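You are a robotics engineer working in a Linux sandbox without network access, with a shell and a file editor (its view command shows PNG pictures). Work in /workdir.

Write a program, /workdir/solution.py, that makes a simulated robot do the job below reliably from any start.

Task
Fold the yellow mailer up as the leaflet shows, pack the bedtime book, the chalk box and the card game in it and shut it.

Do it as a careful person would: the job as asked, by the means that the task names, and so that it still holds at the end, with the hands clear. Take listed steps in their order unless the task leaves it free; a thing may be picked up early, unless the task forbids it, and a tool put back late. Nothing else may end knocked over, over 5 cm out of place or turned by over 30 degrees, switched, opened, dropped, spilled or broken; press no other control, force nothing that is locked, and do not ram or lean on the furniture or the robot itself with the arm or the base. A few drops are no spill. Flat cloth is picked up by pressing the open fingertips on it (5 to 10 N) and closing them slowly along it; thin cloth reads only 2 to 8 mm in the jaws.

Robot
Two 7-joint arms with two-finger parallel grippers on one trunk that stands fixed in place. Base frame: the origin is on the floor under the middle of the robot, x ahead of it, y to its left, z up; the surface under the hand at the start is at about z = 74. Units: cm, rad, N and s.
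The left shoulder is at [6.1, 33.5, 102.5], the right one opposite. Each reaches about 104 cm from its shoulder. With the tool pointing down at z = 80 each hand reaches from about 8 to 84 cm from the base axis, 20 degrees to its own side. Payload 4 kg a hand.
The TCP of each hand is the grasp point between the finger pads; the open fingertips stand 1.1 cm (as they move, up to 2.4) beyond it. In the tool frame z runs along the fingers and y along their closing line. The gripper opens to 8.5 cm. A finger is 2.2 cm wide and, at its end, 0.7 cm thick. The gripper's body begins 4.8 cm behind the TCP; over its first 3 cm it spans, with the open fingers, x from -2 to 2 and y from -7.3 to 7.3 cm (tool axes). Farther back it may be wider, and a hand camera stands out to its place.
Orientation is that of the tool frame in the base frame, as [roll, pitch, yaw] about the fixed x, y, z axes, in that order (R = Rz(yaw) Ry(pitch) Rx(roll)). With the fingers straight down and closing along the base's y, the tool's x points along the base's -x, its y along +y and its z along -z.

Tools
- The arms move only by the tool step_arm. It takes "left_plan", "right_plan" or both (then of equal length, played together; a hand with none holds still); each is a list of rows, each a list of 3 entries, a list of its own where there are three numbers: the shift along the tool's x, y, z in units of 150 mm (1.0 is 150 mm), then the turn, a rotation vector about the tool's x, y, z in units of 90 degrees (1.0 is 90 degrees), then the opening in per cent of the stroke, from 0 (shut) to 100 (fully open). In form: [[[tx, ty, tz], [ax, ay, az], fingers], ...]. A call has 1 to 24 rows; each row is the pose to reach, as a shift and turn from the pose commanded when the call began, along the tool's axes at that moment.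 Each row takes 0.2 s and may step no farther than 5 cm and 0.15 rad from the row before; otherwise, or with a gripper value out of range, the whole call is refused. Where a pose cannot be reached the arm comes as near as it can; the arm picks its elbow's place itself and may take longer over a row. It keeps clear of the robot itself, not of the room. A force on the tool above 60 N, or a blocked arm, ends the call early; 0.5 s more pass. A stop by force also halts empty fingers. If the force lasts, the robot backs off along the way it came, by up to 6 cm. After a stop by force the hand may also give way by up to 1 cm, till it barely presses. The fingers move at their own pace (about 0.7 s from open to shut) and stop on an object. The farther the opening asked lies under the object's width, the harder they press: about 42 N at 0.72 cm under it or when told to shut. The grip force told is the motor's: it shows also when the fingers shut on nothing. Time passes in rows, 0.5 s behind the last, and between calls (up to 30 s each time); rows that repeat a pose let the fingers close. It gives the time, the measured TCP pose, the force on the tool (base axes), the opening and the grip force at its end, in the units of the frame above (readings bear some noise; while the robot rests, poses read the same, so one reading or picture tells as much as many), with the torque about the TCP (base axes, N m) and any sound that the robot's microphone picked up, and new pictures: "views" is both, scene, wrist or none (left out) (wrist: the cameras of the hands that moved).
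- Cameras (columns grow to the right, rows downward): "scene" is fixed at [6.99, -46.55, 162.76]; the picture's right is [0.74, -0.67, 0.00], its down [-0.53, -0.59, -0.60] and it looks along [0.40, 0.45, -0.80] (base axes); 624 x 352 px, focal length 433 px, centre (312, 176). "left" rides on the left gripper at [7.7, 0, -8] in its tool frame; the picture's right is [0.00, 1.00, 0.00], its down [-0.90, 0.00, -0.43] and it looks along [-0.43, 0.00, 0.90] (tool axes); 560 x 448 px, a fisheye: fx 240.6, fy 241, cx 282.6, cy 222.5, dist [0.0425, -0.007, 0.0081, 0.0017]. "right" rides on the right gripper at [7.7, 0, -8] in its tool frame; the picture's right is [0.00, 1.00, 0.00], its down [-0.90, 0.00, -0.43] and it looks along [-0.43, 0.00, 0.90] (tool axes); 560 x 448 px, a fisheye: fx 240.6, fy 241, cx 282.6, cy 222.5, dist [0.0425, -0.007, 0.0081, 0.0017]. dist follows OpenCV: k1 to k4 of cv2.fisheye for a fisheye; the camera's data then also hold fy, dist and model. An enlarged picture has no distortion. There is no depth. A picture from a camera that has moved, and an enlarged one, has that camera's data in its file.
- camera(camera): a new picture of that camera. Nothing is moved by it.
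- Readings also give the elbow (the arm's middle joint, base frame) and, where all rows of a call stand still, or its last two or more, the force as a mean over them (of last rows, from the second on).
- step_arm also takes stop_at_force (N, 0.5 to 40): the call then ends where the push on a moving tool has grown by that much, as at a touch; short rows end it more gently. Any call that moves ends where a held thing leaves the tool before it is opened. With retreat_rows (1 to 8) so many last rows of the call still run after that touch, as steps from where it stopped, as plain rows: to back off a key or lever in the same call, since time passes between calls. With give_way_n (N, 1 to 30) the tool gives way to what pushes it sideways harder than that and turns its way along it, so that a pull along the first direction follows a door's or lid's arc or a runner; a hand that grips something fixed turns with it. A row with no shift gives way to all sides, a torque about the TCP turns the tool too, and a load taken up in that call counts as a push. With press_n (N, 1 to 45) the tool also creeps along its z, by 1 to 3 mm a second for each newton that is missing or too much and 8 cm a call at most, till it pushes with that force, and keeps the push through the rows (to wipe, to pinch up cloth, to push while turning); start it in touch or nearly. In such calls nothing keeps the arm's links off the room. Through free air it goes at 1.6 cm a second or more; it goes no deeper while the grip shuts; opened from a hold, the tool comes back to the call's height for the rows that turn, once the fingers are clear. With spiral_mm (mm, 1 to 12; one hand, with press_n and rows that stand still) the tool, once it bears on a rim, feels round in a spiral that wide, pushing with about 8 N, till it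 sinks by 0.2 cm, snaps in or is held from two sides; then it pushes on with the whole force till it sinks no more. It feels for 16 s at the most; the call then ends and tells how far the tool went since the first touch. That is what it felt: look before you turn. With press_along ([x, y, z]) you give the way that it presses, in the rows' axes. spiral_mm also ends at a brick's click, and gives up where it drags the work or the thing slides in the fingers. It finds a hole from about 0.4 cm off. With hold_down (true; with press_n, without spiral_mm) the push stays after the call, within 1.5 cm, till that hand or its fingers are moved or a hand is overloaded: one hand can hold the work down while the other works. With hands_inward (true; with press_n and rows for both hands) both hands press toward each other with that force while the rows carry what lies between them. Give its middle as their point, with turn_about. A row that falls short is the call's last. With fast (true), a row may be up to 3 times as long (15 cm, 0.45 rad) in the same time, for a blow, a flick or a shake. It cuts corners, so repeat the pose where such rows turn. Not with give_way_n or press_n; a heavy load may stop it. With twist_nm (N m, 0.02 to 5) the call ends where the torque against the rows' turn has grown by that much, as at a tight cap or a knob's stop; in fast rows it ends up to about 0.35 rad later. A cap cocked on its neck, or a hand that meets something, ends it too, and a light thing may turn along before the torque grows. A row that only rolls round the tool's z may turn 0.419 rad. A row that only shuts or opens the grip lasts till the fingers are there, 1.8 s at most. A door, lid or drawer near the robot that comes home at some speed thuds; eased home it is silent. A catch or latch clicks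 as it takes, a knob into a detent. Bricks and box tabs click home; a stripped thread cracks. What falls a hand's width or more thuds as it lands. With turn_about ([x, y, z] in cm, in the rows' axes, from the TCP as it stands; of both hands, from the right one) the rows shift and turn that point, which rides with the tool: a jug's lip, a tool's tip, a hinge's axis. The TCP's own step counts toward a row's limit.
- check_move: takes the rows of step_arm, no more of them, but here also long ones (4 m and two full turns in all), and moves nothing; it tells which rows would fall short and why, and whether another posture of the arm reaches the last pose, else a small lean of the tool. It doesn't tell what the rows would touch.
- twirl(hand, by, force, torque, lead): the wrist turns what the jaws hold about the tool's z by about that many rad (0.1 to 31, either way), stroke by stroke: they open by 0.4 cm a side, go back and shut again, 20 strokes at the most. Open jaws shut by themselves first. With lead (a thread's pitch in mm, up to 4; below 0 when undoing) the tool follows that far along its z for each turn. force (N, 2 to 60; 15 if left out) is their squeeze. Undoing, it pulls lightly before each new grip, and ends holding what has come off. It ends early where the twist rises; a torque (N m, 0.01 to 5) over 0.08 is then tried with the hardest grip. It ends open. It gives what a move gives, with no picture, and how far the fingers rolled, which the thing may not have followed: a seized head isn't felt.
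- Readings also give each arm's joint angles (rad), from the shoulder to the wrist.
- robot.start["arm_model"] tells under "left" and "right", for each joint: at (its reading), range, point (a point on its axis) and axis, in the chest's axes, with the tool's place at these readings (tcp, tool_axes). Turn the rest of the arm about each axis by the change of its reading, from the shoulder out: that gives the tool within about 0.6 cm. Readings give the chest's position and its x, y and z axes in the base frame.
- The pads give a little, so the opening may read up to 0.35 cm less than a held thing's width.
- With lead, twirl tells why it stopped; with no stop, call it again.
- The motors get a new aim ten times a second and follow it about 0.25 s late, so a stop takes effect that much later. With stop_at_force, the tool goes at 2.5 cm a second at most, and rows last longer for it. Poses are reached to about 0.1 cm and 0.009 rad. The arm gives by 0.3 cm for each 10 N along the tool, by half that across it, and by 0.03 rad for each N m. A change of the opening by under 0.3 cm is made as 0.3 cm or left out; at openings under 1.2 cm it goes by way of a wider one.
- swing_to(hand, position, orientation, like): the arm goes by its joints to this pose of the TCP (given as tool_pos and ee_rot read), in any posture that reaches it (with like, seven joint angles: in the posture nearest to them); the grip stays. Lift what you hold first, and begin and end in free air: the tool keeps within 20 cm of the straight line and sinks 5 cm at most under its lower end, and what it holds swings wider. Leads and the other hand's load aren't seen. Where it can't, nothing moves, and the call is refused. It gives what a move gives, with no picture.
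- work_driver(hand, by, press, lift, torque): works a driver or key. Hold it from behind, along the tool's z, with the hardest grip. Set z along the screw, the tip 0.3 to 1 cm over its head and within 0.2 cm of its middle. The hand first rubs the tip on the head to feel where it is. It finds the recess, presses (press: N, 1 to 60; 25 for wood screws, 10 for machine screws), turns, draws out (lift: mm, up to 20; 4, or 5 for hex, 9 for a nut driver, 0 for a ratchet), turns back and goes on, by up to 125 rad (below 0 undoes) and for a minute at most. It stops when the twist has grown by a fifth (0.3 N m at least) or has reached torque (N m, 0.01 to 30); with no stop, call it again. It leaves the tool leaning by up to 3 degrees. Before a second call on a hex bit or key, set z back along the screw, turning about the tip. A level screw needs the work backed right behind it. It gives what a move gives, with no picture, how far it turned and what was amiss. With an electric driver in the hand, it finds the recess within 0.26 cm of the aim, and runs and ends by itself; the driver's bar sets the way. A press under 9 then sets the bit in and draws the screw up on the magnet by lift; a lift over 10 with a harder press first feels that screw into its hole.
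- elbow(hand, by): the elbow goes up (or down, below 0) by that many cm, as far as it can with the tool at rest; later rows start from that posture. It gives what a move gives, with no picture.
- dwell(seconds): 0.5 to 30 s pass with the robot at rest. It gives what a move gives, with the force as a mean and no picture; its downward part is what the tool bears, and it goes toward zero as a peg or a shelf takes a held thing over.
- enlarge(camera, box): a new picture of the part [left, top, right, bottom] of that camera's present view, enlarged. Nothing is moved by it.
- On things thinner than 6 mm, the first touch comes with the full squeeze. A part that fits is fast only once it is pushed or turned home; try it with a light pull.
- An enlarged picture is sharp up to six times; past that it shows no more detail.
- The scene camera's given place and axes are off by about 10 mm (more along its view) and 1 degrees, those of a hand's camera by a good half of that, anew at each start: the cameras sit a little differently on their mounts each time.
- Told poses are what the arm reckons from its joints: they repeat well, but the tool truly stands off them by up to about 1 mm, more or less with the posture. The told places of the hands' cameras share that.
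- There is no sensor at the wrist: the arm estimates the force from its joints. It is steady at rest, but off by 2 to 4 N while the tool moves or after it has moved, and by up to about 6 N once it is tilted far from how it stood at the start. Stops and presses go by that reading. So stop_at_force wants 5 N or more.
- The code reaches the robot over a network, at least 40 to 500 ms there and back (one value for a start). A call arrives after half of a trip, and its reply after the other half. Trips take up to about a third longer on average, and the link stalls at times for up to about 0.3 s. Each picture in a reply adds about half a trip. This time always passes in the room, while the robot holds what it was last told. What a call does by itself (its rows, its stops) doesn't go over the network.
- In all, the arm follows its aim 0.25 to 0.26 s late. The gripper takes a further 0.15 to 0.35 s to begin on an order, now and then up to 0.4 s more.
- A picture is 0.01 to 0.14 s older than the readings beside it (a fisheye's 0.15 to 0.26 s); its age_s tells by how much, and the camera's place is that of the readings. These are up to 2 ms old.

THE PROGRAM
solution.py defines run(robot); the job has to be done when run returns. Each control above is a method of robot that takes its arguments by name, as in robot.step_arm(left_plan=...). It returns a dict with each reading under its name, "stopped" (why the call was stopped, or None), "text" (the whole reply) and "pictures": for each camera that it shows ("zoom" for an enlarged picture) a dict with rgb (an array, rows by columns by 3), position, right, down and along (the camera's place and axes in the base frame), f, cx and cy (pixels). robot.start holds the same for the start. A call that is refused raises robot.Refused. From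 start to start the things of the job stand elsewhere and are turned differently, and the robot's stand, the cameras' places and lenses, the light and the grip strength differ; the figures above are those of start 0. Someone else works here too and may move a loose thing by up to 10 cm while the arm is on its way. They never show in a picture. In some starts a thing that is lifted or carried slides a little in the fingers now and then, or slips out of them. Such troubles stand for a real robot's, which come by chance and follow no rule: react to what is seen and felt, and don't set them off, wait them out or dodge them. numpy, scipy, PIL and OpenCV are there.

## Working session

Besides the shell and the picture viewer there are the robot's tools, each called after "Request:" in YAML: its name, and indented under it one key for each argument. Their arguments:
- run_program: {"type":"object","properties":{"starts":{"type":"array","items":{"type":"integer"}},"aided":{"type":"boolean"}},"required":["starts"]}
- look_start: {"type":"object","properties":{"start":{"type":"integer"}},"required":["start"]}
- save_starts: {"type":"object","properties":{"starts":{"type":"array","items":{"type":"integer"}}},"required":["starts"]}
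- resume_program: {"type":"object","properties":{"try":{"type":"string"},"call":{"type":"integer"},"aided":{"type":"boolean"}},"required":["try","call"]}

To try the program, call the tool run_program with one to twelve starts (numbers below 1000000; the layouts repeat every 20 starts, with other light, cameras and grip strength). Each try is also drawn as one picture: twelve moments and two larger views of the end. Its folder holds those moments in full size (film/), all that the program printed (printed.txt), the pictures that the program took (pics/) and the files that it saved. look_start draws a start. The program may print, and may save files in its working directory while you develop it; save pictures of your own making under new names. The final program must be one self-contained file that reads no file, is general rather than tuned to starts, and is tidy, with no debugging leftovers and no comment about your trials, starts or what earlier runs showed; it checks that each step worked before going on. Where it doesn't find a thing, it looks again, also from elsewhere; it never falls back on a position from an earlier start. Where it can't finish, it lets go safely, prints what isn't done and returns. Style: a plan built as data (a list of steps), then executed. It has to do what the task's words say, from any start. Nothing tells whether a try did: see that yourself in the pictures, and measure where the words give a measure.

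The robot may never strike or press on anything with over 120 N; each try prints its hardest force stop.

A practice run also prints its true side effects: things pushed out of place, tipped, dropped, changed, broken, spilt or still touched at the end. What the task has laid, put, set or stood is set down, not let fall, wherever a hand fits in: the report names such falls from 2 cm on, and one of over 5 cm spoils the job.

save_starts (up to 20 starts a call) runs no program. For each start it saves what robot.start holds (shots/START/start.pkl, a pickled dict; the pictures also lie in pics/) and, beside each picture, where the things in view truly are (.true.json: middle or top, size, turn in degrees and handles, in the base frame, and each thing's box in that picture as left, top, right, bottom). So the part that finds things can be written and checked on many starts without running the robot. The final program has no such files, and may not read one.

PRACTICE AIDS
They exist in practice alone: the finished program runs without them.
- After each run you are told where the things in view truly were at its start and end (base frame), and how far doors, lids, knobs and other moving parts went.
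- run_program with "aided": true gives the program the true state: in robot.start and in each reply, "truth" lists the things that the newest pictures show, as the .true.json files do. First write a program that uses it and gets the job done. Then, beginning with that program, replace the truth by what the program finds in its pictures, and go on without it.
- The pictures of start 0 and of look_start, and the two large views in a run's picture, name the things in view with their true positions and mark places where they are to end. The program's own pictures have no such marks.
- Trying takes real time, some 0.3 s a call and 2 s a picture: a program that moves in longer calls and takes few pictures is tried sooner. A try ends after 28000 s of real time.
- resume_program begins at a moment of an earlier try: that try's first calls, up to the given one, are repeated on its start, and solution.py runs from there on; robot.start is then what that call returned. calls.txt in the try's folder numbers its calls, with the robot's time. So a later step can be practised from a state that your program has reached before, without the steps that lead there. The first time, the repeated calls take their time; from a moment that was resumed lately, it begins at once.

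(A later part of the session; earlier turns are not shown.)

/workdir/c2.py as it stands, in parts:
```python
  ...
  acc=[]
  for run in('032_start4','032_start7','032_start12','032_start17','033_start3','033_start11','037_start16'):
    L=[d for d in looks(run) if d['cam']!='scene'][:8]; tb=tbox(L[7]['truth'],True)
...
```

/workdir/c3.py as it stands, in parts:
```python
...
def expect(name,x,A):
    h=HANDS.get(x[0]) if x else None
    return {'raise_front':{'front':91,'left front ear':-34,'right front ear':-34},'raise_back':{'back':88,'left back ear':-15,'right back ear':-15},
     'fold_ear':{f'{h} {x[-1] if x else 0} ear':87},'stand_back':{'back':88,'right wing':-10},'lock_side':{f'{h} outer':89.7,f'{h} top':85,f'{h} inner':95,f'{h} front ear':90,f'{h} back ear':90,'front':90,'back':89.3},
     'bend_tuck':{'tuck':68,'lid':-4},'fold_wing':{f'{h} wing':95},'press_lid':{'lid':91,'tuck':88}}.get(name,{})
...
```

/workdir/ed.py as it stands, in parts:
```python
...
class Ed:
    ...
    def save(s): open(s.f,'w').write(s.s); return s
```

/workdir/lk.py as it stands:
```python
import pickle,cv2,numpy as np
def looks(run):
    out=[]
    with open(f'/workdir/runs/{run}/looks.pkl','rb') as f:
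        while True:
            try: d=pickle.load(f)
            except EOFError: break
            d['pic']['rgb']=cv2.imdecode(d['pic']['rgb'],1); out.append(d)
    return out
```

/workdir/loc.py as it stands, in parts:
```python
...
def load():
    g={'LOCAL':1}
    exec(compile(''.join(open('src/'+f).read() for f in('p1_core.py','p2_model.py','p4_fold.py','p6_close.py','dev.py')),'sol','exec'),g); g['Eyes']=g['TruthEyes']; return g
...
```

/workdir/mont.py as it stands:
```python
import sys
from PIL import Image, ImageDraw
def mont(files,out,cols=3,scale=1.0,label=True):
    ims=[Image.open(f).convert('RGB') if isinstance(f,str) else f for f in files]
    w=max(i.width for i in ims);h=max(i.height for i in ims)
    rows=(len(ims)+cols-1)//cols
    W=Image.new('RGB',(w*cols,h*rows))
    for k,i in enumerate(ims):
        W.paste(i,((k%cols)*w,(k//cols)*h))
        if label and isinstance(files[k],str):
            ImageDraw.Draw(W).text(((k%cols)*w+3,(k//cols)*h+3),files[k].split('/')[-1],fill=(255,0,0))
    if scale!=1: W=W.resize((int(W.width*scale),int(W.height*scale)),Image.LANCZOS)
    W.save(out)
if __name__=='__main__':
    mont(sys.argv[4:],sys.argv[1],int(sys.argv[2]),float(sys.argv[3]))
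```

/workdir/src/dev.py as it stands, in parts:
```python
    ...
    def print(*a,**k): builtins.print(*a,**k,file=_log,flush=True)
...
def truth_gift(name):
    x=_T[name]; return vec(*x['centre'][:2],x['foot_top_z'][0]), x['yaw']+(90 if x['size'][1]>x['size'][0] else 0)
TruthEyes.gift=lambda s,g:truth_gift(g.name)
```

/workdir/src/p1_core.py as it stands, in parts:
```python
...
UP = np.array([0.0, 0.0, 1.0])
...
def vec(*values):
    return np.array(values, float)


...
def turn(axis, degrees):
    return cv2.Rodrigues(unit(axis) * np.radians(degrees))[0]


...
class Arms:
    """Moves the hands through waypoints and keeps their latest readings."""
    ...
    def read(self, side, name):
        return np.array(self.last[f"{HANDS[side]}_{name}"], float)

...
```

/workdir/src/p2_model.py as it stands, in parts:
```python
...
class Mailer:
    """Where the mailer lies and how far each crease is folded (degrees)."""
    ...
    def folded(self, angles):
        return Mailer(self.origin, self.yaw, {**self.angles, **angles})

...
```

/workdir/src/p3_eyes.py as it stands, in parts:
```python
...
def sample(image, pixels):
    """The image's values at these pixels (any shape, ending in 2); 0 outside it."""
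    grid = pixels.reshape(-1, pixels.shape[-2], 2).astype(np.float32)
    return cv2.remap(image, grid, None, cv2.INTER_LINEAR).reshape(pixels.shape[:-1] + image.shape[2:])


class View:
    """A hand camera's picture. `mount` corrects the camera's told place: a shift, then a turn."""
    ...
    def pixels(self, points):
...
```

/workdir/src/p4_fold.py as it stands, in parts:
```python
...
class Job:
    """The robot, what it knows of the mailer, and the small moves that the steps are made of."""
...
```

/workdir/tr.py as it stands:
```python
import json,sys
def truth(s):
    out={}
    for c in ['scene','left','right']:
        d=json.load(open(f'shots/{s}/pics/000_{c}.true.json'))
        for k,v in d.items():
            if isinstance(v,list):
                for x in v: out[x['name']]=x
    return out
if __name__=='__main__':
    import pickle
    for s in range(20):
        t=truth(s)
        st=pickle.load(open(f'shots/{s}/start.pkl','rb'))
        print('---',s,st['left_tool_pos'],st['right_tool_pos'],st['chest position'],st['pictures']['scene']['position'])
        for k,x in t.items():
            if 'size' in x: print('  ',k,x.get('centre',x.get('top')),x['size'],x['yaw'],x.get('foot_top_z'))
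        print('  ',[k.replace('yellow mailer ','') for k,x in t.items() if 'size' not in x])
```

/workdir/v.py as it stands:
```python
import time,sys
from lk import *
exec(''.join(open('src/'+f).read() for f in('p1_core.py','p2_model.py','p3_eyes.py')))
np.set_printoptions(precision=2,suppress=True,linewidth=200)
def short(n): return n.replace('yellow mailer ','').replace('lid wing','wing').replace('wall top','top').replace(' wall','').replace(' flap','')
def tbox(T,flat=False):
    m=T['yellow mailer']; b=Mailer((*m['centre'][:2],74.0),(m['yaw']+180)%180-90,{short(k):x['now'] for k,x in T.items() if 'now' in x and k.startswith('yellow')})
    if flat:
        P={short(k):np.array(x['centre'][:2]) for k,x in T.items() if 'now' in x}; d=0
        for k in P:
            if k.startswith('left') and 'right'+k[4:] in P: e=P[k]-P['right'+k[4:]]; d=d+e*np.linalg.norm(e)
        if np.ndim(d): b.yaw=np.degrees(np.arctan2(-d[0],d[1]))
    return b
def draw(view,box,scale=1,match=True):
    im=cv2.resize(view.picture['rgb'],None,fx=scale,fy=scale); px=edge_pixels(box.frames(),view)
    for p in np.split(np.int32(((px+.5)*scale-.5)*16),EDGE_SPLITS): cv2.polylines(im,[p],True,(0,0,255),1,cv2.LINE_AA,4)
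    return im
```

```bash
cd /workdir && cat mock.py
```

```text
"""local physics mock (dev only)"""
import numpy as np, mujoco, pickle, copy
from scipy.spatial.transform import Rotation as Rot
from PIL import Image
import cv2
exec(open('src/p1_core.py').read()+open('src/p2_model.py').read())
LONG={'front':'front wall','back':'back wall','lid':'lid','tuck':'tuck flap'}
for h in('left','right'):
    for a,b in {'front ear':'front ear','back ear':'back ear','wing':'lid wing','outer':'outer wall','top':'wall top','inner':'inner wall'}.items(): LONG[h+' '+a]=h+' '+b
S=lambda v:' '.join('%.6f'%x for x in np.ravel(v))
AM=pickle.load(open('shots/0/start.pkl','rb'))['arm_model']
def fk(h,q):
    m=AM[h]; R=np.eye(3); t=np.zeros(3); ax=[]; pt=[]
    for a,p,q0,qq in zip(m['axis'],m['point'],m['at'],q):
        a=np.array(a); p=np.array(p); ax.append(R@a); pt.append(R@p+t+[0,0,102.5])
        F=cv2.Rodrigues(a/np.linalg.norm(a)*(qq-q0))[0]; t=t+R@(p-F@p); R=R@F
    return R@m['tcp']+t+[0,0,102.5],R@np.array(m['tool_axes']).T,np.array(ax),np.array(pt)
def ik(h,q,p,R):
    lo,hi=np.array(AM[h]['range']).T
    for it in range(25):
        P,Q,ax,pt=fk(h,q); e=np.r_[p-P,30*Rot.from_matrix(R@Q.T).as_rotvec()]
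        if np.linalg.norm(e)<0.03 and it>1: break
        J=np.vstack([np.cross(ax,P-pt).T,30*ax.T]); w=np.ones(7)
        x=(2*q-lo-hi)/(hi-lo); g=-0.06*x**7+0.0004*np.r_[np.cross(ax,pt[3]-pt)[:3,2],0,0,0,0]
        if it>1: g=g*0
        for k in range(3):
            Jw=J*w; dq=g*w+Jw.T@np.linalg.solve(Jw@Jw.T+np.eye(6),e-Jw@g)
            bad=((q+dq<lo)|(q+dq>hi))&(w>0)
            if not bad.any(): break
            w[bad]=0
        q=np.clip(q+dq*min(1,0.3/np.abs(dq).max()),lo,hi)
    return q,np.linalg.norm(e)
class Mock:
    class Refused(Exception): pass
    def __init__(s,c=(43,26),yaw=0,k=0.95,set_=0.535,mu=1.0,mut=0.4,muc=0.35,err=(0,0,0),useik=True,items=False):
        s.err=err; s.set=set_; s.useik=useik; meshes=[]; s.len={}
        def mesh(name,pts): meshes.append('<mesh name="%s" vertex="%s"/>'%(name,S(np.array(pts)/100)))
        def body(n):
            p=PANELS[n]; h=np.array(p.hinge,float); o=np.array(p.outline,float)-h
            ph=np.array(PANELS[p.parent].hinge,float) if p.parent else None
            out=np.array(p.out,float); ax=np.array([out[1],-out[0]])
            if p.parent:
                root=abs(o@out)<1e-6; L=np.ptp(o[root]@ax); o[root]+=out*0.16
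            for m,q in PANELS.items():
                if q.parent==n:
                    oo=np.array(q.out,float); on=abs((o+h-q.hinge)@oo)<1e-6; o[on]-=oo*0.16
            if len(o)==4 and 'inner' not in n: g='type="box" pos="%s" size="%s"'%(S(np.r_[o.mean(0),0]/100),S(np.r_[np.ptp(o,axis=0)/2,0.145]/100))
            else: mesh(n,[(*x,z) for x in o for z in(-.145,.145)]); g='type="mesh" mesh="%s"'%n
            x='<body name="%s" pos="%s" %s>'%(n,S((np.r_[h-ph,0] if p.parent else np.r_[c,74.15])/100),'' if p.parent else 'euler="0 0 %f"'%np.radians(yaw))
            if p.parent:
                kk=k*L/100
                x+='<joint name="%s" axis="%s" stiffness="%f" frictionloss="%f" damping="%f" armature="%g" range="-1.0 3.1" solreffriction="0.004 1" solimpfriction="0.999 0.999 0.001"/>'%(n,S(np.r_[ax,0]),kk,kk*np.radians(8.9),kk*0.03,kk*4e-4)
            else: x+='<freejoint name="base"/>'
            x+='<geom name="%s" %s density="200" friction="%f" contype="1" conaffinity="7"/>'%(n,g,muc)
            return x+''.join(body(m) for m,q in PANELS.items() if q.parent==n)+'</body>'
        def box(n,x,y,z,ct,fr=0.5):
            b=np.array([x,y,z],float); return '<geom name="%s" type="box" pos="%s" size="%s" friction="%f" mass="0.02" contype="%d" conaffinity="%d"/>'%(n,S(b.mean(1)/100),S(abs(b[:,1]-b[:,0])/200),fr,ct,7-ct)
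        def grip(h,ct):
            x='<body name="%s" gravcomp="1"><inertial pos="0 0 0" mass="1" diaginertia=".01 .01 .01"/>'%h
            for i in range(3): x+='<joint name="%s%d" type="slide" axis="%s" stiffness="%d" damping="70"/>'%(h,i,S(np.eye(3)[i]),(1600,1600,2400)[i])
            x+='<joint name="%sb" type="ball" stiffness="33" damping="1"/>'%h
            x+=box(h+' palm',(-3.75,3.75),(-4.25,4.25),(-13.8,-6.3),ct)+box(h+' cam',(5.5,10.5),(-2.3,2.3),(-11.5,-6.8),ct)+box(h+' plug',(-5.5,0),(-2,2),(-13.5,-9.5),ct)+box(h+' vis',(0,7.5),(-4.5,4.5),(-18,-14.5),ct)
            x+='<geom name="%s wrist" type="capsule" fromto="0 0 -0.18 0 0 -0.31" size="0.047" mass="0.01" contype="%d" conaffinity="%d"/>'%(h,ct,7-ct)
            for sg,f in((1,'a'),(-1,'b')):
                n=h+f
                x+=box(n+' link',(-2,2),(-.5,.5),(-2.4,2.4),ct)
                mesh(n,[(a*w,sg*y,z) for a in(-1,1) for w,y,z in((1.1,.3,-3.75),(1.1,1.3,-3.75),(1.4,.3,-5.3),(1.4,2.6,-5.3))])
                x+='<body name="%s" gravcomp="1"><joint name="%sy" type="slide" axis="0 %d 0" damping="150" armature="1"/><joint name="%sz" type="slide" axis="0 0 1" stiffness="50000" damping="300" armature="1"/>'%(n,n,sg,n)
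                x+=box(n+' pad',(-1.1,1.1),(0,sg*.75),(-3.75,0),ct,mu)+box(n+' step',(-.8,.8),(sg*.7,sg*1.3),(-3.75,-.5),ct,mu)
                x+='<geom name="%s fol" type="mesh" mesh="%s" mass="0.01" friction="0.8" contype="%d" conaffinity="%d"/></body>'%(n,n,ct,7-ct)
            return x+'</body>'
        B=body('base')+grip('left',2)+grip('right',4)
        if items: B+='<body pos="%s"><freejoint/><geom name="stack" type="box" size=".046 .028 .024" mass="0.05" contype="1" conaffinity="7"/></body>'%S(np.r_[c[0]+.4,c[1],76.75]/100)
        xml='''<mujoco><compiler angle="radian"/><option timestep="0.001" integrator="implicitfast" cone="elliptic" impratio="10"><flag midphase="disable"/></option>
        <default><geom solref="0.003 1" solimp="0.99 0.999 0.0005"/></default><asset>%s</asset><worldbody><geom name="table" type="plane" size="2 2 .1" pos="0 0 .74" friction="%f" contype="1" conaffinity="7"/>%s</worldbody>
        <equality><joint joint1="leftay" joint2="leftby" solref="0.003 1"/><joint joint1="rightay" joint2="rightby" solref="0.003 1"/></equality>
        <actuator>%s</actuator></mujoco>'''%(''.join(meshes),mut,B,''.join('<position joint="%s" kp="20000" forcerange="-42 42"/>'%j for j in('leftay','leftby','rightay','rightby')))
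        s.m=mujoco.MjModel.from_xml_string(xml); s.d=mujoco.MjData(s.m)
        s.names=[n for n in PANELS if n!='base']; s.qa=np.array([s.m.joint(n).qposadr[0] for n in s.names]); s.lock=set()
        R0=np.diag([-1.,1,-1]); s.cmd={'left':[np.array([53.2,11.15,97.5]),R0,100],'right':[np.array([52.35,-34.5,98.5]),R0,100]}
        s.g={h:8.5 for h in s.cmd}; s.q={h:np.array(AM[h]['at']) for h in s.cmd}; s.gq={h:[8.5]*25 for h in s.cmd}
        s.ids={h:dict(t=s.m.joint(h+'0').qposadr[0],y=[s.m.joint(h+f+'y').qposadr[0] for f in'ab'],l=[s.m.geom(h+f+' link').id for f in'ab']) for h in s.cmd}
        for h in s.cmd:
            for l in s.ids[h]['l']: s.m.geom_sameframe[l]=0
            s.d.qpos[s.ids[h]['y']]=0.0425; s.aim(h,*s.cmd[h]); t=s.ids[h]['t']; s.d.qpos[t:t+7]=s.m.qpos_spring[t:t+7]
        s.frames=[]; s.touch={}; s.warn={}; s.peak={'left':0,'right':0}
        for i in range(20): s.tick()
        s.start=s.reply()
    def preset(s,ang,refs={}):
        for n,a in ang.items():
            i=s.m.joint(n).qposadr[0]; s.d.qpos[i]=np.radians(a); s.m.qpos_spring[i]=np.radians(refs.get(n,max(0,a-10)))
        for i in range(30): s.tick()
        s.start=s.reply()
    def aim(s,h,p,R,g,quat=None):
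        I=s.ids[h]; t=I['t']; s.m.qpos_spring[t:t+3]=p/100; s.m.qpos_spring[t+3:t+7]=np.roll(Rot.from_matrix(R).as_quat(),1) if quat is None else quat
        s.gq[h].append(g*.085); gg=s.gq[h].pop(0); s.g[h]+=min(.12,max(-.12,gg-s.g[h])); i=0 if h=='left' else 2; s.d.ctrl[i:i+2]=s.g[h]/200
        gap=max(0,s.d.qpos[I['y'][0]]*200); e=tip_reach(gap)
        if abs(gap-I.get('gap',-1))>0.01:
          I['gap']=gap
          for sg,y,l in zip((1,-1),I['y'],I['l']):
            s.m.qpos_spring[y+1]=e/100; a=np.array([gap/2+2.1,e-5.1]); b=np.array([5.5+gap*.12,-6.6-gap*.22]); mid=(a+b)/2; an=np.arctan2(b[0]-a[0],a[1]-b[1])*sg
            s.m.geom_pos[l]=[0,sg*mid[0]/100,mid[1]/100]; s.m.geom_quat[l]=[np.cos(an/2),np.sin(an/2),0,0]
    def ang(s): return dict(zip(s.names,np.degrees(s.d.qpos[s.qa])))
    def tick(s):
        mujoco.mj_step(s.m,s.d,10); q=s.d.qpos[s.qa]; r=s.m.qpos_spring[s.qa]
        s.mx=np.maximum(getattr(s,'mx',0*q),np.maximum(abs(q),(abs(r)+.122)/.58*(abs(r)>.01))); e=.122+(.955-s.set)*s.mx
        s.m.qpos_spring[s.qa]=r+(np.clip(r,q-e,q+e)-r)*0.01/1.5; s.m.dof_frictionloss[s.qa-1]=s.m.jnt_stiffness[s.m.dof_jntid[s.qa-1]]*(.01+.06*s.mx)
    def note(s):
        f=np.zeros(6)
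        for i,c in enumerate(s.d.contact):
            a,b=sorted([s.m.geom(g).name for g in c.geom],key=lambda n:n in PANELS or n=='table')
            if 'table' in(a,b) and (a in PANELS or b in PANELS): continue
            mujoco.mj_contactForce(s.m,s.d,i,f)
            if f[0]>0.1: s.touch[a,b]=max(s.touch.get((a,b),0),f[0])
        A=s.ang()
        for h in s.cmd:
            s.peak[h]=max(s.peak[h],np.linalg.norm(s.force(h)))
            if h not in s.lock and A[h+' top']+A[h+' inner']>160:
                M=Mailer((0,0,0),0,A); R,t=M.frames()[h+' inner']; sg=1 if h=='left' else -1
                if abs((R@[0,sg*24.92,0]+t)[1]*sg-9.1)<0.3:
                    s.lock.add(h); s.sound='click'
                    for n in('outer','top','inner'): j=s.m.joint(h+' '+n); j.range[:]=np.radians([88.5,91.5])
        s.frames.append((s.d.qpos.copy(),s.m.geom_pos.copy(),s.m.geom_quat.copy()))
    def force(s,h):
        v=s.m.joint(h+'0').dofadr[0]; return s.d.qfrc_constraint[v:v+3].copy()
    def reply(s,text='',stopped=None):
        r=dict(clock=s.d.time,text=text,stopped=stopped,pictures={})
        for h in s.cmd:
            b=s.d.body(h); r[h+'_tool_pos']=b.xpos*100; r[h+'_ee_rot']=Rot.from_matrix(b.xmat.reshape(3,3)).as_euler('xyz'); r[h+'_force']=s.force(h).round(1).tolist()
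            r[h+'_finger_gap']=round(s.d.qpos[s.ids[h]['y']].sum()*100,2); r[h+'_joint angles']=s.q[h].round(2).tolist(); r[h+'_elbow']=fk(h,s.q[h])[3][3].round(1).tolist()
        b=s.d.body('base'); R=b.xmat.reshape(3,3)
        r['truth']=[dict(name='yellow mailer',centre=(b.xpos*100+[s.err[0],s.err[1],0]).round(1).tolist(),yaw=round(np.degrees(np.arctan2(R[1,0],R[0,0]))-90+s.err[2],1),tilt=round(np.degrees(np.arccos(min(1,R[2,2])))))]+[dict(name='yellow mailer '+LONG[n],now=round(a)) for n,a in s.ang().items()]
        return r
    def camera(s,camera): return s.reply()
    def elbow(s,**k): return s.reply()
    def dwell(s,seconds):
        for i in range(int(seconds*100)): s.tick()
        s.note(); return s.reply()
    def step_arm(s,left_plan=None,right_plan=None,views=None,stop_at_force=None,**kw):
        P={h:p for h,p in(('left',left_plan),('right',right_plan)) if p}; c0=copy.deepcopy(s.cmd); n=len(list(P.values())[0]); s.sound=''; stopped=None
        f0={h:s.force(h) for h in P}
        for i in range(n+2):
            prev=copy.deepcopy(s.cmd); T=20
            for h,p in P.items():
                if i<n and not stopped:
                    t,a,g=p[i]; s.cmd[h]=[c0[h][0]+c0[h][1]@t*15,c0[h][1]@Rot.from_rotvec(np.array(a)*np.pi/2).as_matrix(),g]
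                    if s.useik:
                        s.q[h],e=ik(h,s.q[h],*s.cmd[h][:2]); lo,hi=np.array(AM[h]['range']).T; mg=np.minimum(s.q[h]-lo,hi-s.q[h]); mg[3]=min(mg[3],(s.q[h][3]-.3)/2)
                        if e>0.3: s.warn[h+' UNREACHED']=round(max(e,s.warn.get(h+' UNREACHED',0)),1)
                        for j in np.where(mg<0.12)[0]: s.warn['%s j%d'%(h,j+1)]=round(s.q[h][j],2)
                    if g!=prev[h][2] and np.allclose(s.cmd[h][0],prev[h][0],atol=1e-3): T=int(35+abs(g-prev[h][2])*.7)
            qs={h:[np.roll(Rot.from_matrix(x[h][1]).as_quat(),1) for x in(prev,s.cmd)] for h in s.cmd}
            for k in range(1,T+1):
                for h in s.cmd:
                    a,b=qs[h]; q=a*(1-k/T)+b*np.sign(a@b)*k/T
                    s.aim(h,prev[h][0]+(s.cmd[h][0]-prev[h][0])*k/T,None,s.cmd[h][2],q/np.linalg.norm(q))
                s.tick()
            s.note()
            if stop_at_force and any(np.linalg.norm(s.force(h)-f0[h])>stop_at_force for h in P): stopped='force'
            if any(np.linalg.norm(s.force(h))>60 for h in P): stopped='force 60'
        return s.reply('sound: '+s.sound if s.sound else '',stopped)
    def render(s,fr,az=200,el=30,dist=70,at=None,size=(320,250),fov=36):
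        d=mujoco.MjData(s.m); keep=s.m.geom_pos.copy(),s.m.geom_quat.copy(); d.qpos[:],s.m.geom_pos[:],s.m.geom_quat[:]=fr; mujoco.mj_kinematics(s.m,d)
        W,H=size; at=d.body('base').xpos*100+(at if at is not None else [0,0,7]); v=vec(cos(az)*cos(el),sin(az)*cos(el),sin(el)); eye=at+v*dist
        r=unit(np.cross(-v,UP)); dn=np.cross(-v,r); f=H/2/np.tan(np.radians(fov/2)); C=np.array([r,dn,-v])
        im=np.full((H,W,3),205,np.uint8); zb=np.zeros((H,W)); X,Y=np.meshgrid((np.arange(W)-W/2)/f,(np.arange(H)-H/2)/f); idb=np.zeros((H,W),int)
        from scipy.spatial import ConvexHull
        for g in range(1,s.m.ngeom):
            t=s.m.geom_type[g]; z=s.m.geom_size[g]
            if t==7: k=s.m.geom_dataid[g]; V=s.m.mesh_vert[s.m.mesh_vertadr[k]:][:s.m.mesh_vertnum[k]]
            elif t==6: V=np.array([[a,b,c] for a in(-1,1) for b in(-1,1) for c in(-1,1)])*z
            else: V=np.array([[z[0]*cos(a),z[0]*sin(a),c*(z[1]+z[0]*.8)] for a in range(0,360,45) for c in(-1,1)])
            V=((V@d.geom_xmat[g].reshape(3,3).T+d.geom_xpos[g])*100-eye)@C.T
            if V[:,2].min()<3: continue
            hull=ConvexHull(V); n=s.m.geom(g).name; col=np.array((250,150,40) if 'ear' in n else (240,195,30) if n in PANELS else (90,160,90) if n[0]=='l' else (100,110,200))
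            for sx,e in zip(hull.simplices,hull.equations):
                if e[3]<=0: continue
                px=V[sx,:2]/V[sx,2:]*f+[W/2,H/2]; x0,y0=np.clip(px.min(0).astype(int),0,[W,H]); x1,y1=np.clip(px.max(0).astype(int)+2,0,[W,H])
                if x1<=x0 or y1<=y0: continue
                mk=np.zeros((y1-y0,x1-x0),np.uint8); cv2.fillConvexPoly(mk,((px-[x0,y0])*16).astype(np.int32),1,8,4); sl=np.s_[y0:y1,x0:x1]
                iz=np.minimum(-(e[0]*X[sl]+e[1]*Y[sl]+e[2])/e[3],1/V[sx,2].min()); w=(mk>0)&(iz>zb[sl]); zb[sl][w]=iz[w]; im[sl][w]=col*(.55+.45*abs(e[:3]@unit((.4,.6,.7)))); idb[sl][w]=g
        im[1:,1:][(idb[1:,1:]!=idb[:-1,1:])|(idb[1:,1:]!=idb[1:,:-1])]//=3
        s.m.geom_pos[:],s.m.geom_quat[:]=keep
        return im
    def film(s,name,i0=0,i1=None,n=12,cols=4,**kw):
        idx=np.linspace(i0,(i1 or len(s.frames))-1,n).astype(int); ims=[]
        for i in idx:
            im=s.render(s.frames[i],**kw); cv2.putText(im,str(i),(3,14),0,.5,(0,0,0)); ims.append(im)
        Image.fromarray(np.vstack([np.hstack(ims[i:i+cols]) for i in range(0,n,cols)])).save(name)
    def report(s):
        t=' '.join('%s/%s=%.0f'%(a.replace('left','L').replace('right','R'),b.replace('left','L').replace('right','R'),f) for (a,b),f in s.touch.items() if abs(f-getattr(s,'old',{}).get((a,b),-9))>2.5); s.old=s.touch; w={k:float(v) for k,v in s.warn.items()}
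        s.touch={}; s.warn={}; return '#%d %s %s'%(len(s.frames),t,w or '')
```

```bash
cd /workdir && cat > c5.py <<'E'
from tr import truth
import pickle,numpy as np
for s in range(20):
    t=truth(s); st=pickle.load(open(f'shots/{s}/start.pkl','rb')); m=t['yellow mailer']; g=t.get('gift tray')
    print(s,'M',m['centre'][:2],(m['yaw']+180)%180-90,'tray',g and (g['centre'][:2],g['yaw']),[ (k[:4],x['centre'][:2]) for k,x in t.items() if k in('bedtime book','card game')],[k for k in t if 'size' in t[k] and k not in('bedtime book','card game','chalk box','gift tray','yellow mailer','yellow mailer inside')],np.round(st['left_tool_pos']),np.round(st['right_tool_pos']))
E
python3 c5.py; python3 mont.py pics/a.png 4 0.6 $(for s in 0 2 5 7 9 11 13 16; do echo shots/$s/pics/000_left.png shots/$s/pics/000_right.png; done)
```

```text
0 M [43.0, 9.8] 10.0 tray ([50.3, -36.8], -58.0) [('bedt', [42.8, -41.4]), ('card', [57.8, -32.2])] [] [53. 11. 97.] [ 52. -35.  99.]
1 M [44.3, 11.9] -29.0 tray ([50.3, -31.2], 19.0) [('bedt', [53.2, -39.5]), ('card', [47.4, -22.9])] [] [ 45.  11. 105.] [ 46. -28. 106.]
2 M [54.6, 20.7] 36.0 tray ([64.6, -21.3], -93.0) [('bedt', [55.8, -20.8]), ('card', [73.4, -21.8])] [] [ 49.  23. 103.] [ 51. -19. 101.]
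3 M [44.0, 18.5] 11.0 tray ([50.6, -16.6], -63.0) [('bedt', [42.8, -20.6]), ('card', [58.5, -12.6])] [] [ 48.  25. 107.] [ 50. -22. 104.]
4 M [50.4, 12.9] 61.0 tray ([59.0, -29.2], -53.0) [('bedt', [52.0, -34.4]), ('card', [66.1, -23.9])] [] [ 45.   7. 107.] [ 47. -27. 102.]
5 M [50.9, 21.0] 35.0 tray None [('bedt', [57.5, -12.5]), ('card', [74.8, -15.7])] [] [ 50.  21. 101.] [ 50. -22. 104.]
6 M [39.8, 16.2] -1.0 tray ([42.3, -21.1], -63.0) [('bedt', [34.4, -25.1]), ('card', [50.1, -17.0])] [] [ 45.  11. 104.] [ 49. -24. 100.]
7 M [52.5, 11.3] 5.0 tray ([69.3, -25.5], -91.0) [('bedt', [60.5, -25.4]), ('card', [78.1, -25.6])] [] [ 43.  16. 108.] [ 48. -32. 108.]
8 M [51.0, 13.5] -23.0 tray ([52.5, -26.4], -135.0) [('bedt', [46.2, -20.2]), ('card', [58.7, -32.6])] [] [ 44.  14. 107.] [ 48. -25. 100.]
9 M [47.4, 17.8] -1.0 tray None [('bedt', [53.2, -14.7]), ('card', [65.0, -27.8])] [] [ 49.  23. 105.] [ 42. -18. 107.]
10 M [43.7, 7.1] -8.0 tray None [('bedt', [68.4, -28.9]), ('card', [52.2, -35.9])] [] [ 46.   5. 100.] [ 46. -29. 108.]
11 M [51.1, 26.1] -43.0 tray ([56.4, -13.2], 79.0) [('bedt', [65.0, -14.9]), ('card', [47.8, -11.5])] [] [ 54.  32. 100.] [ 53. -12. 101.]
12 M [48.2, 20.2] -14.0 tray ([51.1, -17.3], -71.0) [('bedt', [42.8, -20.3]), ('card', [59.4, -14.4])] [] [54. 31. 97.] [ 50. -22. 100.]
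13 M [41.3, 15.1] -35.0 tray ([36.0, -28.2], -152.0) [('bedt', [31.9, -20.4]), ('card', [40.1, -36.0])] [] [ 45.   9. 108.] [ 46. -29. 106.]
14 M [43.1, 13.9] -49.0 tray ([47.5, -24.2], -96.0) [('bedt', [38.7, -23.2]), ('card', [56.2, -25.2])] [] [ 51.  19. 102.] [ 48. -26. 103.]
15 M [39.4, 11.7] 10.0 tray ([51.3, -21.5], 136.0) [('bedt', [57.4, -15.2]), ('card', [45.2, -27.9])] [] [ 53.  12. 102.] [ 49. -24. 101.]
16 M [55.3, 3.3] 33.0 tray ([70.4, -32.4], -103.0) [('bedt', [61.9, -30.4]), ('card', [79.0, -34.4])] [] [ 45.   8. 106.] [ 47. -41. 105.]
17 M [42.2, 24.0] 62.0 tray ([39.8, -17.9], -78.0) [('bedt', [31.2, -19.7]), ('card', [48.4, -16.1])] [] [ 49.  23. 102.] [ 52. -16.  98.]
18 M [49.5, 21.2] 27.0 tray None [('bedt', [38.4, -9.3]), ('card', [55.1, -14.7])] [] [51. 28. 97.] [ 43. -16. 107.]
19 M [45.2, 12.7] 58.0 tray ([56.6, -32.8], 0.0) [('bedt', [56.6, -41.6]), ('card', [56.6, -24.0])] [] [ 45.   9. 106.] [ 52. -35.  99.]
```

View /workdir/pics/a.png

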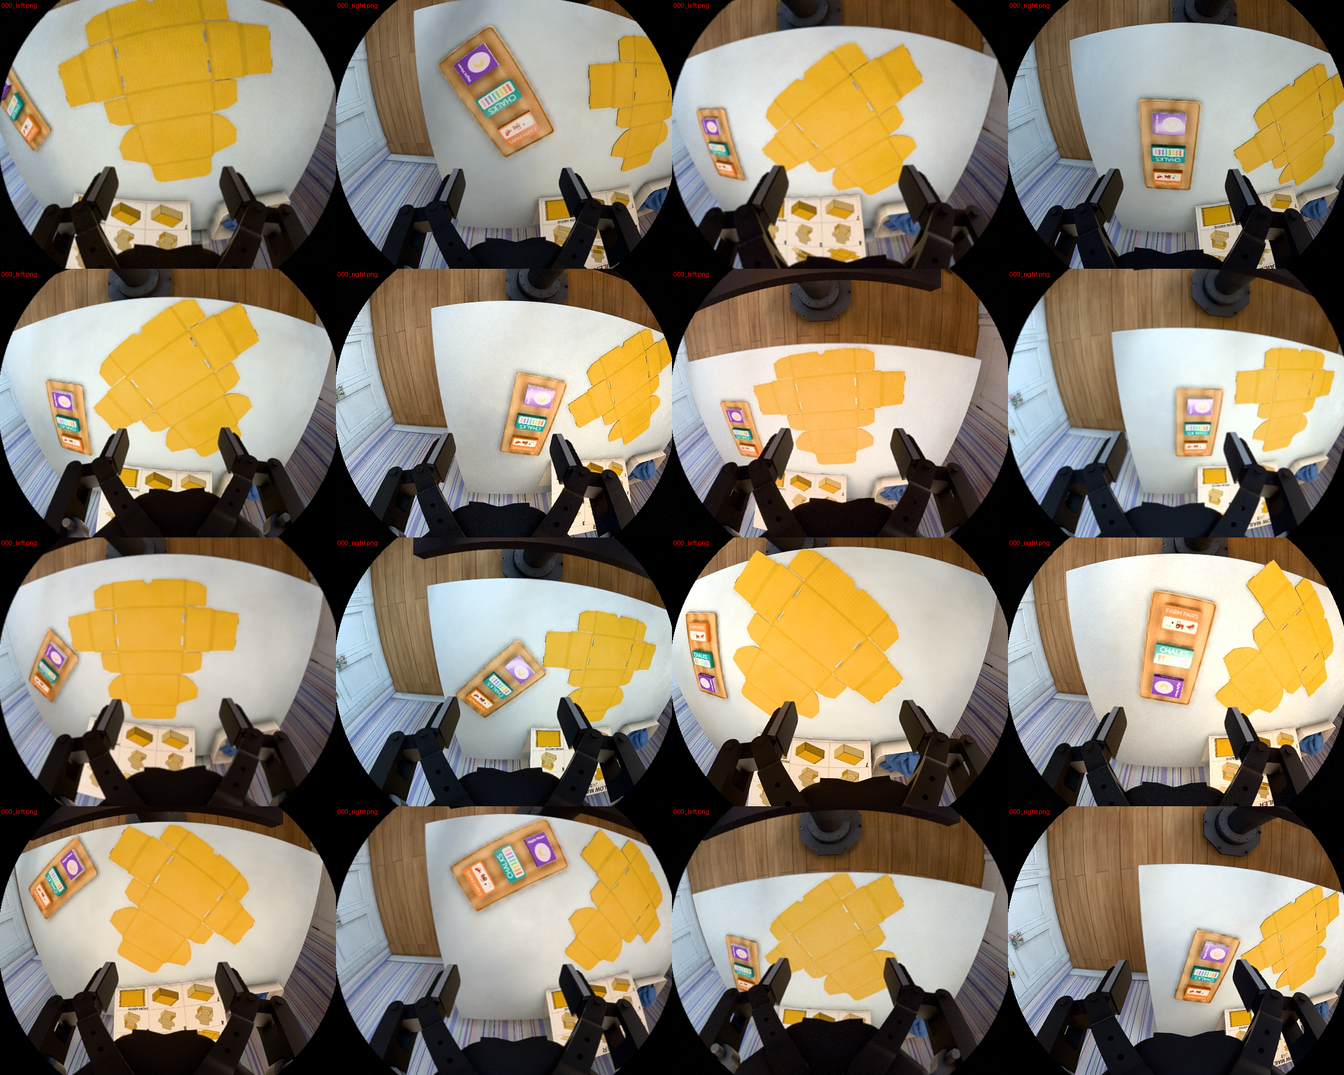

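```bash
cd /workdir && cat > reach.py <<'E'
import numpy as np,pickle
LOCAL=1
exec(''.join(open('src/'+f).read() for f in('p1_core.py','p2_model.py','p4_fold.py','p5_pack.py','p6_close.py')))
from c3 import expect
rec=[]
class Dummy:
    def __init__(s):
        s.start={'stopped':None,'text':''}
        for h,y in(('left',20),('right',-20)): s.start.update({h+'_tool_pos':[45,y,100],h+'_ee_rot':[np.pi,0,np.pi],h+'_finger_gap':0.3})
    def step_arm(s,**k): return s.start
    def dwell(s,**k): return s.start
class Eyes:
    def __init__(s,*a): pass
    def gift(s,g): return vec(45,-15,74.5),0
op=Arms.play
def play(self,plans,options):
    for side,rows in plans.items():
        for r in rows: rec.append((cur,side,r.pos-vec(45,0,0),r.rot))
    return op(self,plans,options)
Arms.play=play
job=Job(Dummy()); job.box=Mailer((45,0,74),0); L,R=1,-1
for f,*x in [(square,vec(45,0,74)),(raise_front,),(raise_back,),(hold_front,R),(let_up,L),(fold_ear,L,'back'),(fold_ear,L,'front'),(hold_front,L),(let_go,R),(fold_ear,R,'back'),(fold_ear,R,'front'),(stand_back,R),
            (roll_side,R),(lock_side,R),(hold_front,R),(let_go,L),(roll_side,L),(lock_side,L),(let_go,R),(pack,0),(hold_front,L),(bend_tuck,),(let_go,L),(fold_wing,L),(hand_over,),(fold_wing,R),(let_go,R),(free_tuck,),(tuck_in,),(press_lid,)]:
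    cur=f.__name__+str([k for k in x if np.ndim(k)==0]); f(job,*x); job.box=job.box.folded(expect(f.__name__,[k for k in x if np.ndim(k)==0],None))
pickle.dump(rec,open('pics/rec.pkl','wb'))
names=list(dict.fromkeys(r[0] for r in rec)); ip=[i for i,r in enumerate(rec) if r[0].startswith('pack')]
for ph,rr in(('fold',[r for r in rec[:ip[0]] if not r[0].startswith('square')]),('close',rec[ip[-1]+1:])):
    W=np.array([r[2]-31*r[3][:,2]-vec(6.1,33.5*r[1],102.5) for r in rr]); print(ph)
    for y in(0,8,14,20,24,28,31):
        o=[]
        for x in(40,43,46,49,52,55,58):
            d=np.linalg.norm(W+vec(x,y,0),axis=1); o.append('%2d:%2d-%2d'%(x,d.min(),d.max()))
        d=np.linalg.norm(W+vec(46,y,0),axis=1)
        print('y%2d'%y,*o,rr[d.argmin()][:2],rr[d.argmax()][:2])
E
python3 reach.py
cat > c6.py <<'E'
from v import *; from tr import truth
from PIL import Image
X,Y=np.meshgrid(np.arange(110,10,-.5),np.arange(80,-70,-.5),indexing='ij'); P=np.dstack([X,Y,0*X+74]); T=[]
for s in range(20):
    st=pickle.load(open(f'shots/{s}/start.pkl','rb')); V=[View(st['pictures'][c],np.zeros(6)) for c in('left','right')]
    I=[sample(v.rgb,v.pixels(P)) for v in V]; w=[(i.max(2)>.3)/np.linalg.norm(P-v.picture['position'],axis=2)**8+1e-20 for i,v in zip(I,V)]
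    im=np.uint8(np.clip(sum(i*k[...,None] for i,k in zip(I,w))/sum(w)[...,None]*220,0,255)).copy()
    for x in(20,40,60,80): cv2.line(im,(0,(110-x)*2),(300,(110-x)*2),(255,0,0))
    for y in(0,25,50): cv2.line(im,((80-y)*2,0),((80-y)*2,200),(255,0,0))
    cv2.putText(im,str(s),(3,14),0,.5,(0,255,0)); T.append(im)
Image.fromarray(np.vstack([np.hstack(T[i:i+4]) for i in range(0,20,4)])).save('pics/a.png')
E
python3 c6.py
```

```text
fold
y 0 40:21-55 43:24-58 46:27-61 49:30-64 52:33-67 55:36-70 58:39-73 ("fold_ear[1, 'front']", 1) ('raise_back[]', -1)
y 8 40:22-57 43:24-60 46:27-62 49:30-65 52:33-68 55:36-71 58:39-74 ("fold_ear[1, 'front']", 1) ('raise_back[]', -1)
y14 40:24-58 43:27-61 46:29-64 49:32-67 52:35-70 55:38-73 58:41-75 ("fold_ear[-1, 'front']", -1) ('raise_back[]', -1)
y20 40:25-60 43:28-63 46:31-66 49:34-69 52:37-71 55:40-74 58:42-77 ('roll_side[-1]', -1) ('raise_back[]', -1)
y24 40:25-62 43:28-65 46:31-67 49:33-70 52:36-73 55:39-76 58:42-79 ('lock_side[1]', 1) ('raise_back[]', -1)
y28 40:25-65 43:28-67 46:31-70 49:34-72 52:37-75 55:40-77 58:43-80 ('lock_side[1]', 1) ('raise_back[]', -1)
y31 40:25-68 43:28-70 46:31-72 49:34-74 52:37-76 55:40-79 58:43-81 ('lock_side[1]', 1) ('raise_back[]', -1)
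close
y 0 40:19-56 43:22-59 46:24-62 49:27-64 52:30-67 55:33-70 58:36-73 ('free_tuck[]', 1) ('press_lid[]', -1)
y 8 40:19-58 43:22-61 46:25-64 49:27-67 52:30-69 55:33-72 58:36-75 ('tuck_in[]', 1) ('press_lid[]', -1)
y14 40:18-61 43:21-63 46:23-66 49:26-69 52:29-71 55:32-74 58:35-77 ('tuck_in[]', 1) ('press_lid[]', -1)
y20 40:18-64 43:21-66 46:24-69 49:27-71 52:30-74 55:33-76 58:35-79 ('tuck_in[]', 1) ('press_lid[]', -1)
y24 40:20-66 43:22-68 46:25-71 49:28-73 52:30-76 55:33-78 58:36-81 ('tuck_in[]', 1) ('press_lid[]', -1)
y28 40:22-68 43:24-70 46:27-73 49:29-75 52:32-78 55:35-80 58:37-83 ('tuck_in[]', 1) ('press_lid[]', -1)
y31 40:23-70 43:26-72 46:28-75 49:31-77 52:33-79 55:36-82 58:38-84 ('tuck_in[]', 1) ('press_lid[]', -1)
```

View /workdir/pics/a.png

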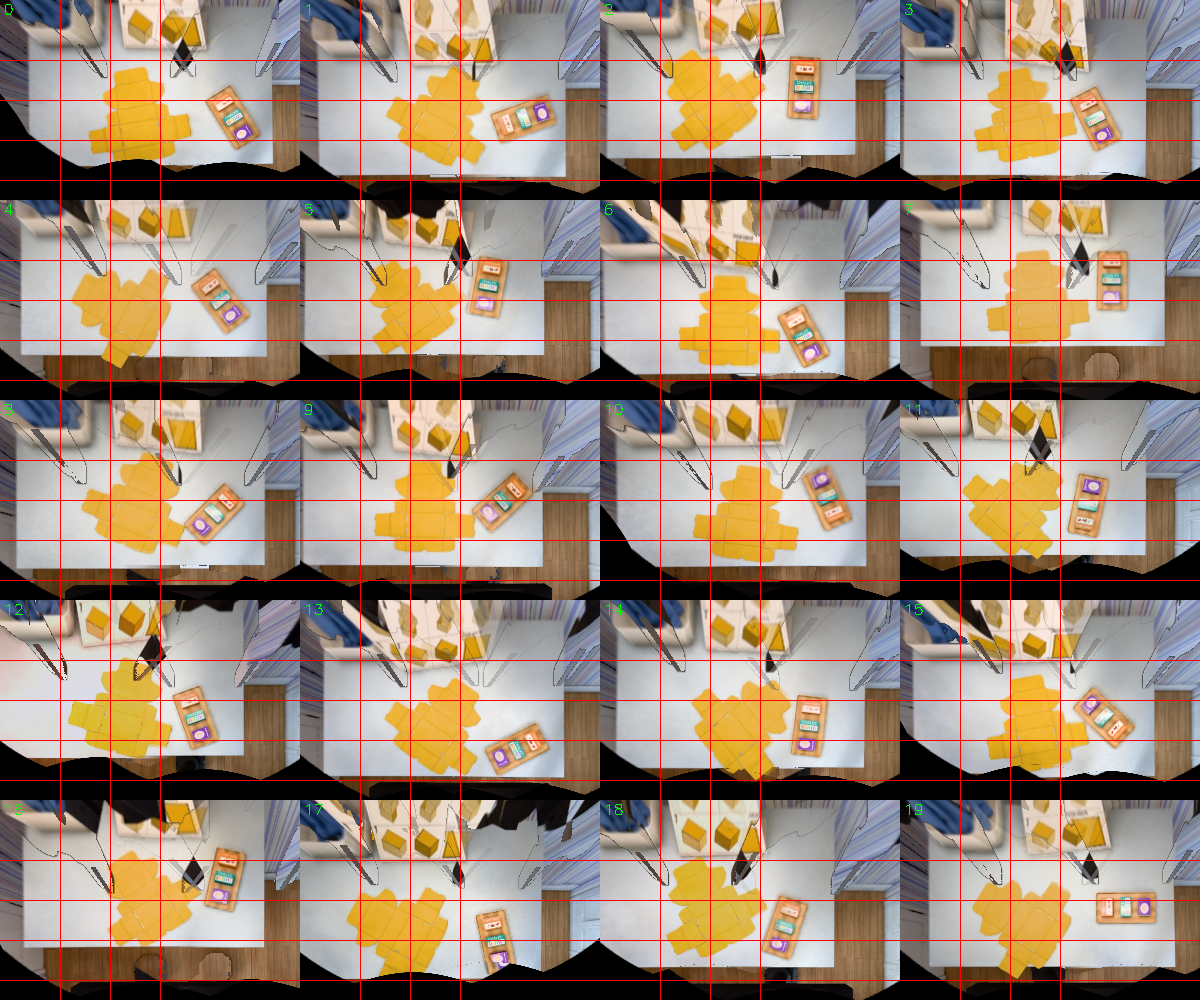

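```bash
cd /workdir && cat > c7.py <<'E'
from v import *; from tr import truth
from PIL import Image
def patch(v,x,k=8):
    a=x['yaw']+(90 if x['size'][1]>x['size'][0] else 0); R=turn(UP,a)
    U,W=np.meshgrid(np.arange(-6.5,6.5,1/k),np.arange(4.5,-4.5,-1/k)); P=np.dstack([U,W,0*U])@R.T+[*x['centre'][:2],x['foot_top_z'][1]]
    return np.uint8(np.clip(sample(v.rgb,v.pixels(P))*215,0,255))
rows=[]
for s in range(20):
    st=pickle.load(open(f'shots/{s}/start.pkl','rb')); v=View(st['pictures']['right'],np.zeros(6)); t=truth(s)
    rows.append(np.hstack([patch(v,t[n]) for n in('bedtime book','chalk box','card game')]))
Image.fromarray(np.vstack([np.hstack(rows[i:i+4]) for i in range(0,20,4)])).save('pics/a.png')
L=[d for d in looks('032_start12') if d['cam']=='right'][-7:]+[d for d in looks('032_start7') if d['cam']=='right'][-7:][::6]
print([np.round(d['pic']['position']) for d in L])
Image.fromarray(np.vstack([np.hstack([cv2.resize(d['pic']['rgb'],None,fx=.75,fy=.75) for d in L[i:i+3]]) for i in(0,3,6)])).save('pics/b.png')
E
python3 c7.py
```

```text
[array([ 50., -25., 109.]), array([ 41., -17.,  96.]), array([ 40., -13.,  87.]), array([ 50., -14.,  96.]), array([ 48., -10.,  87.]), array([ 58., -11.,  96.]), array([57., -7., 87.]), array([ 50., -25., 109.]), array([ 78., -18.,  87.])]
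```

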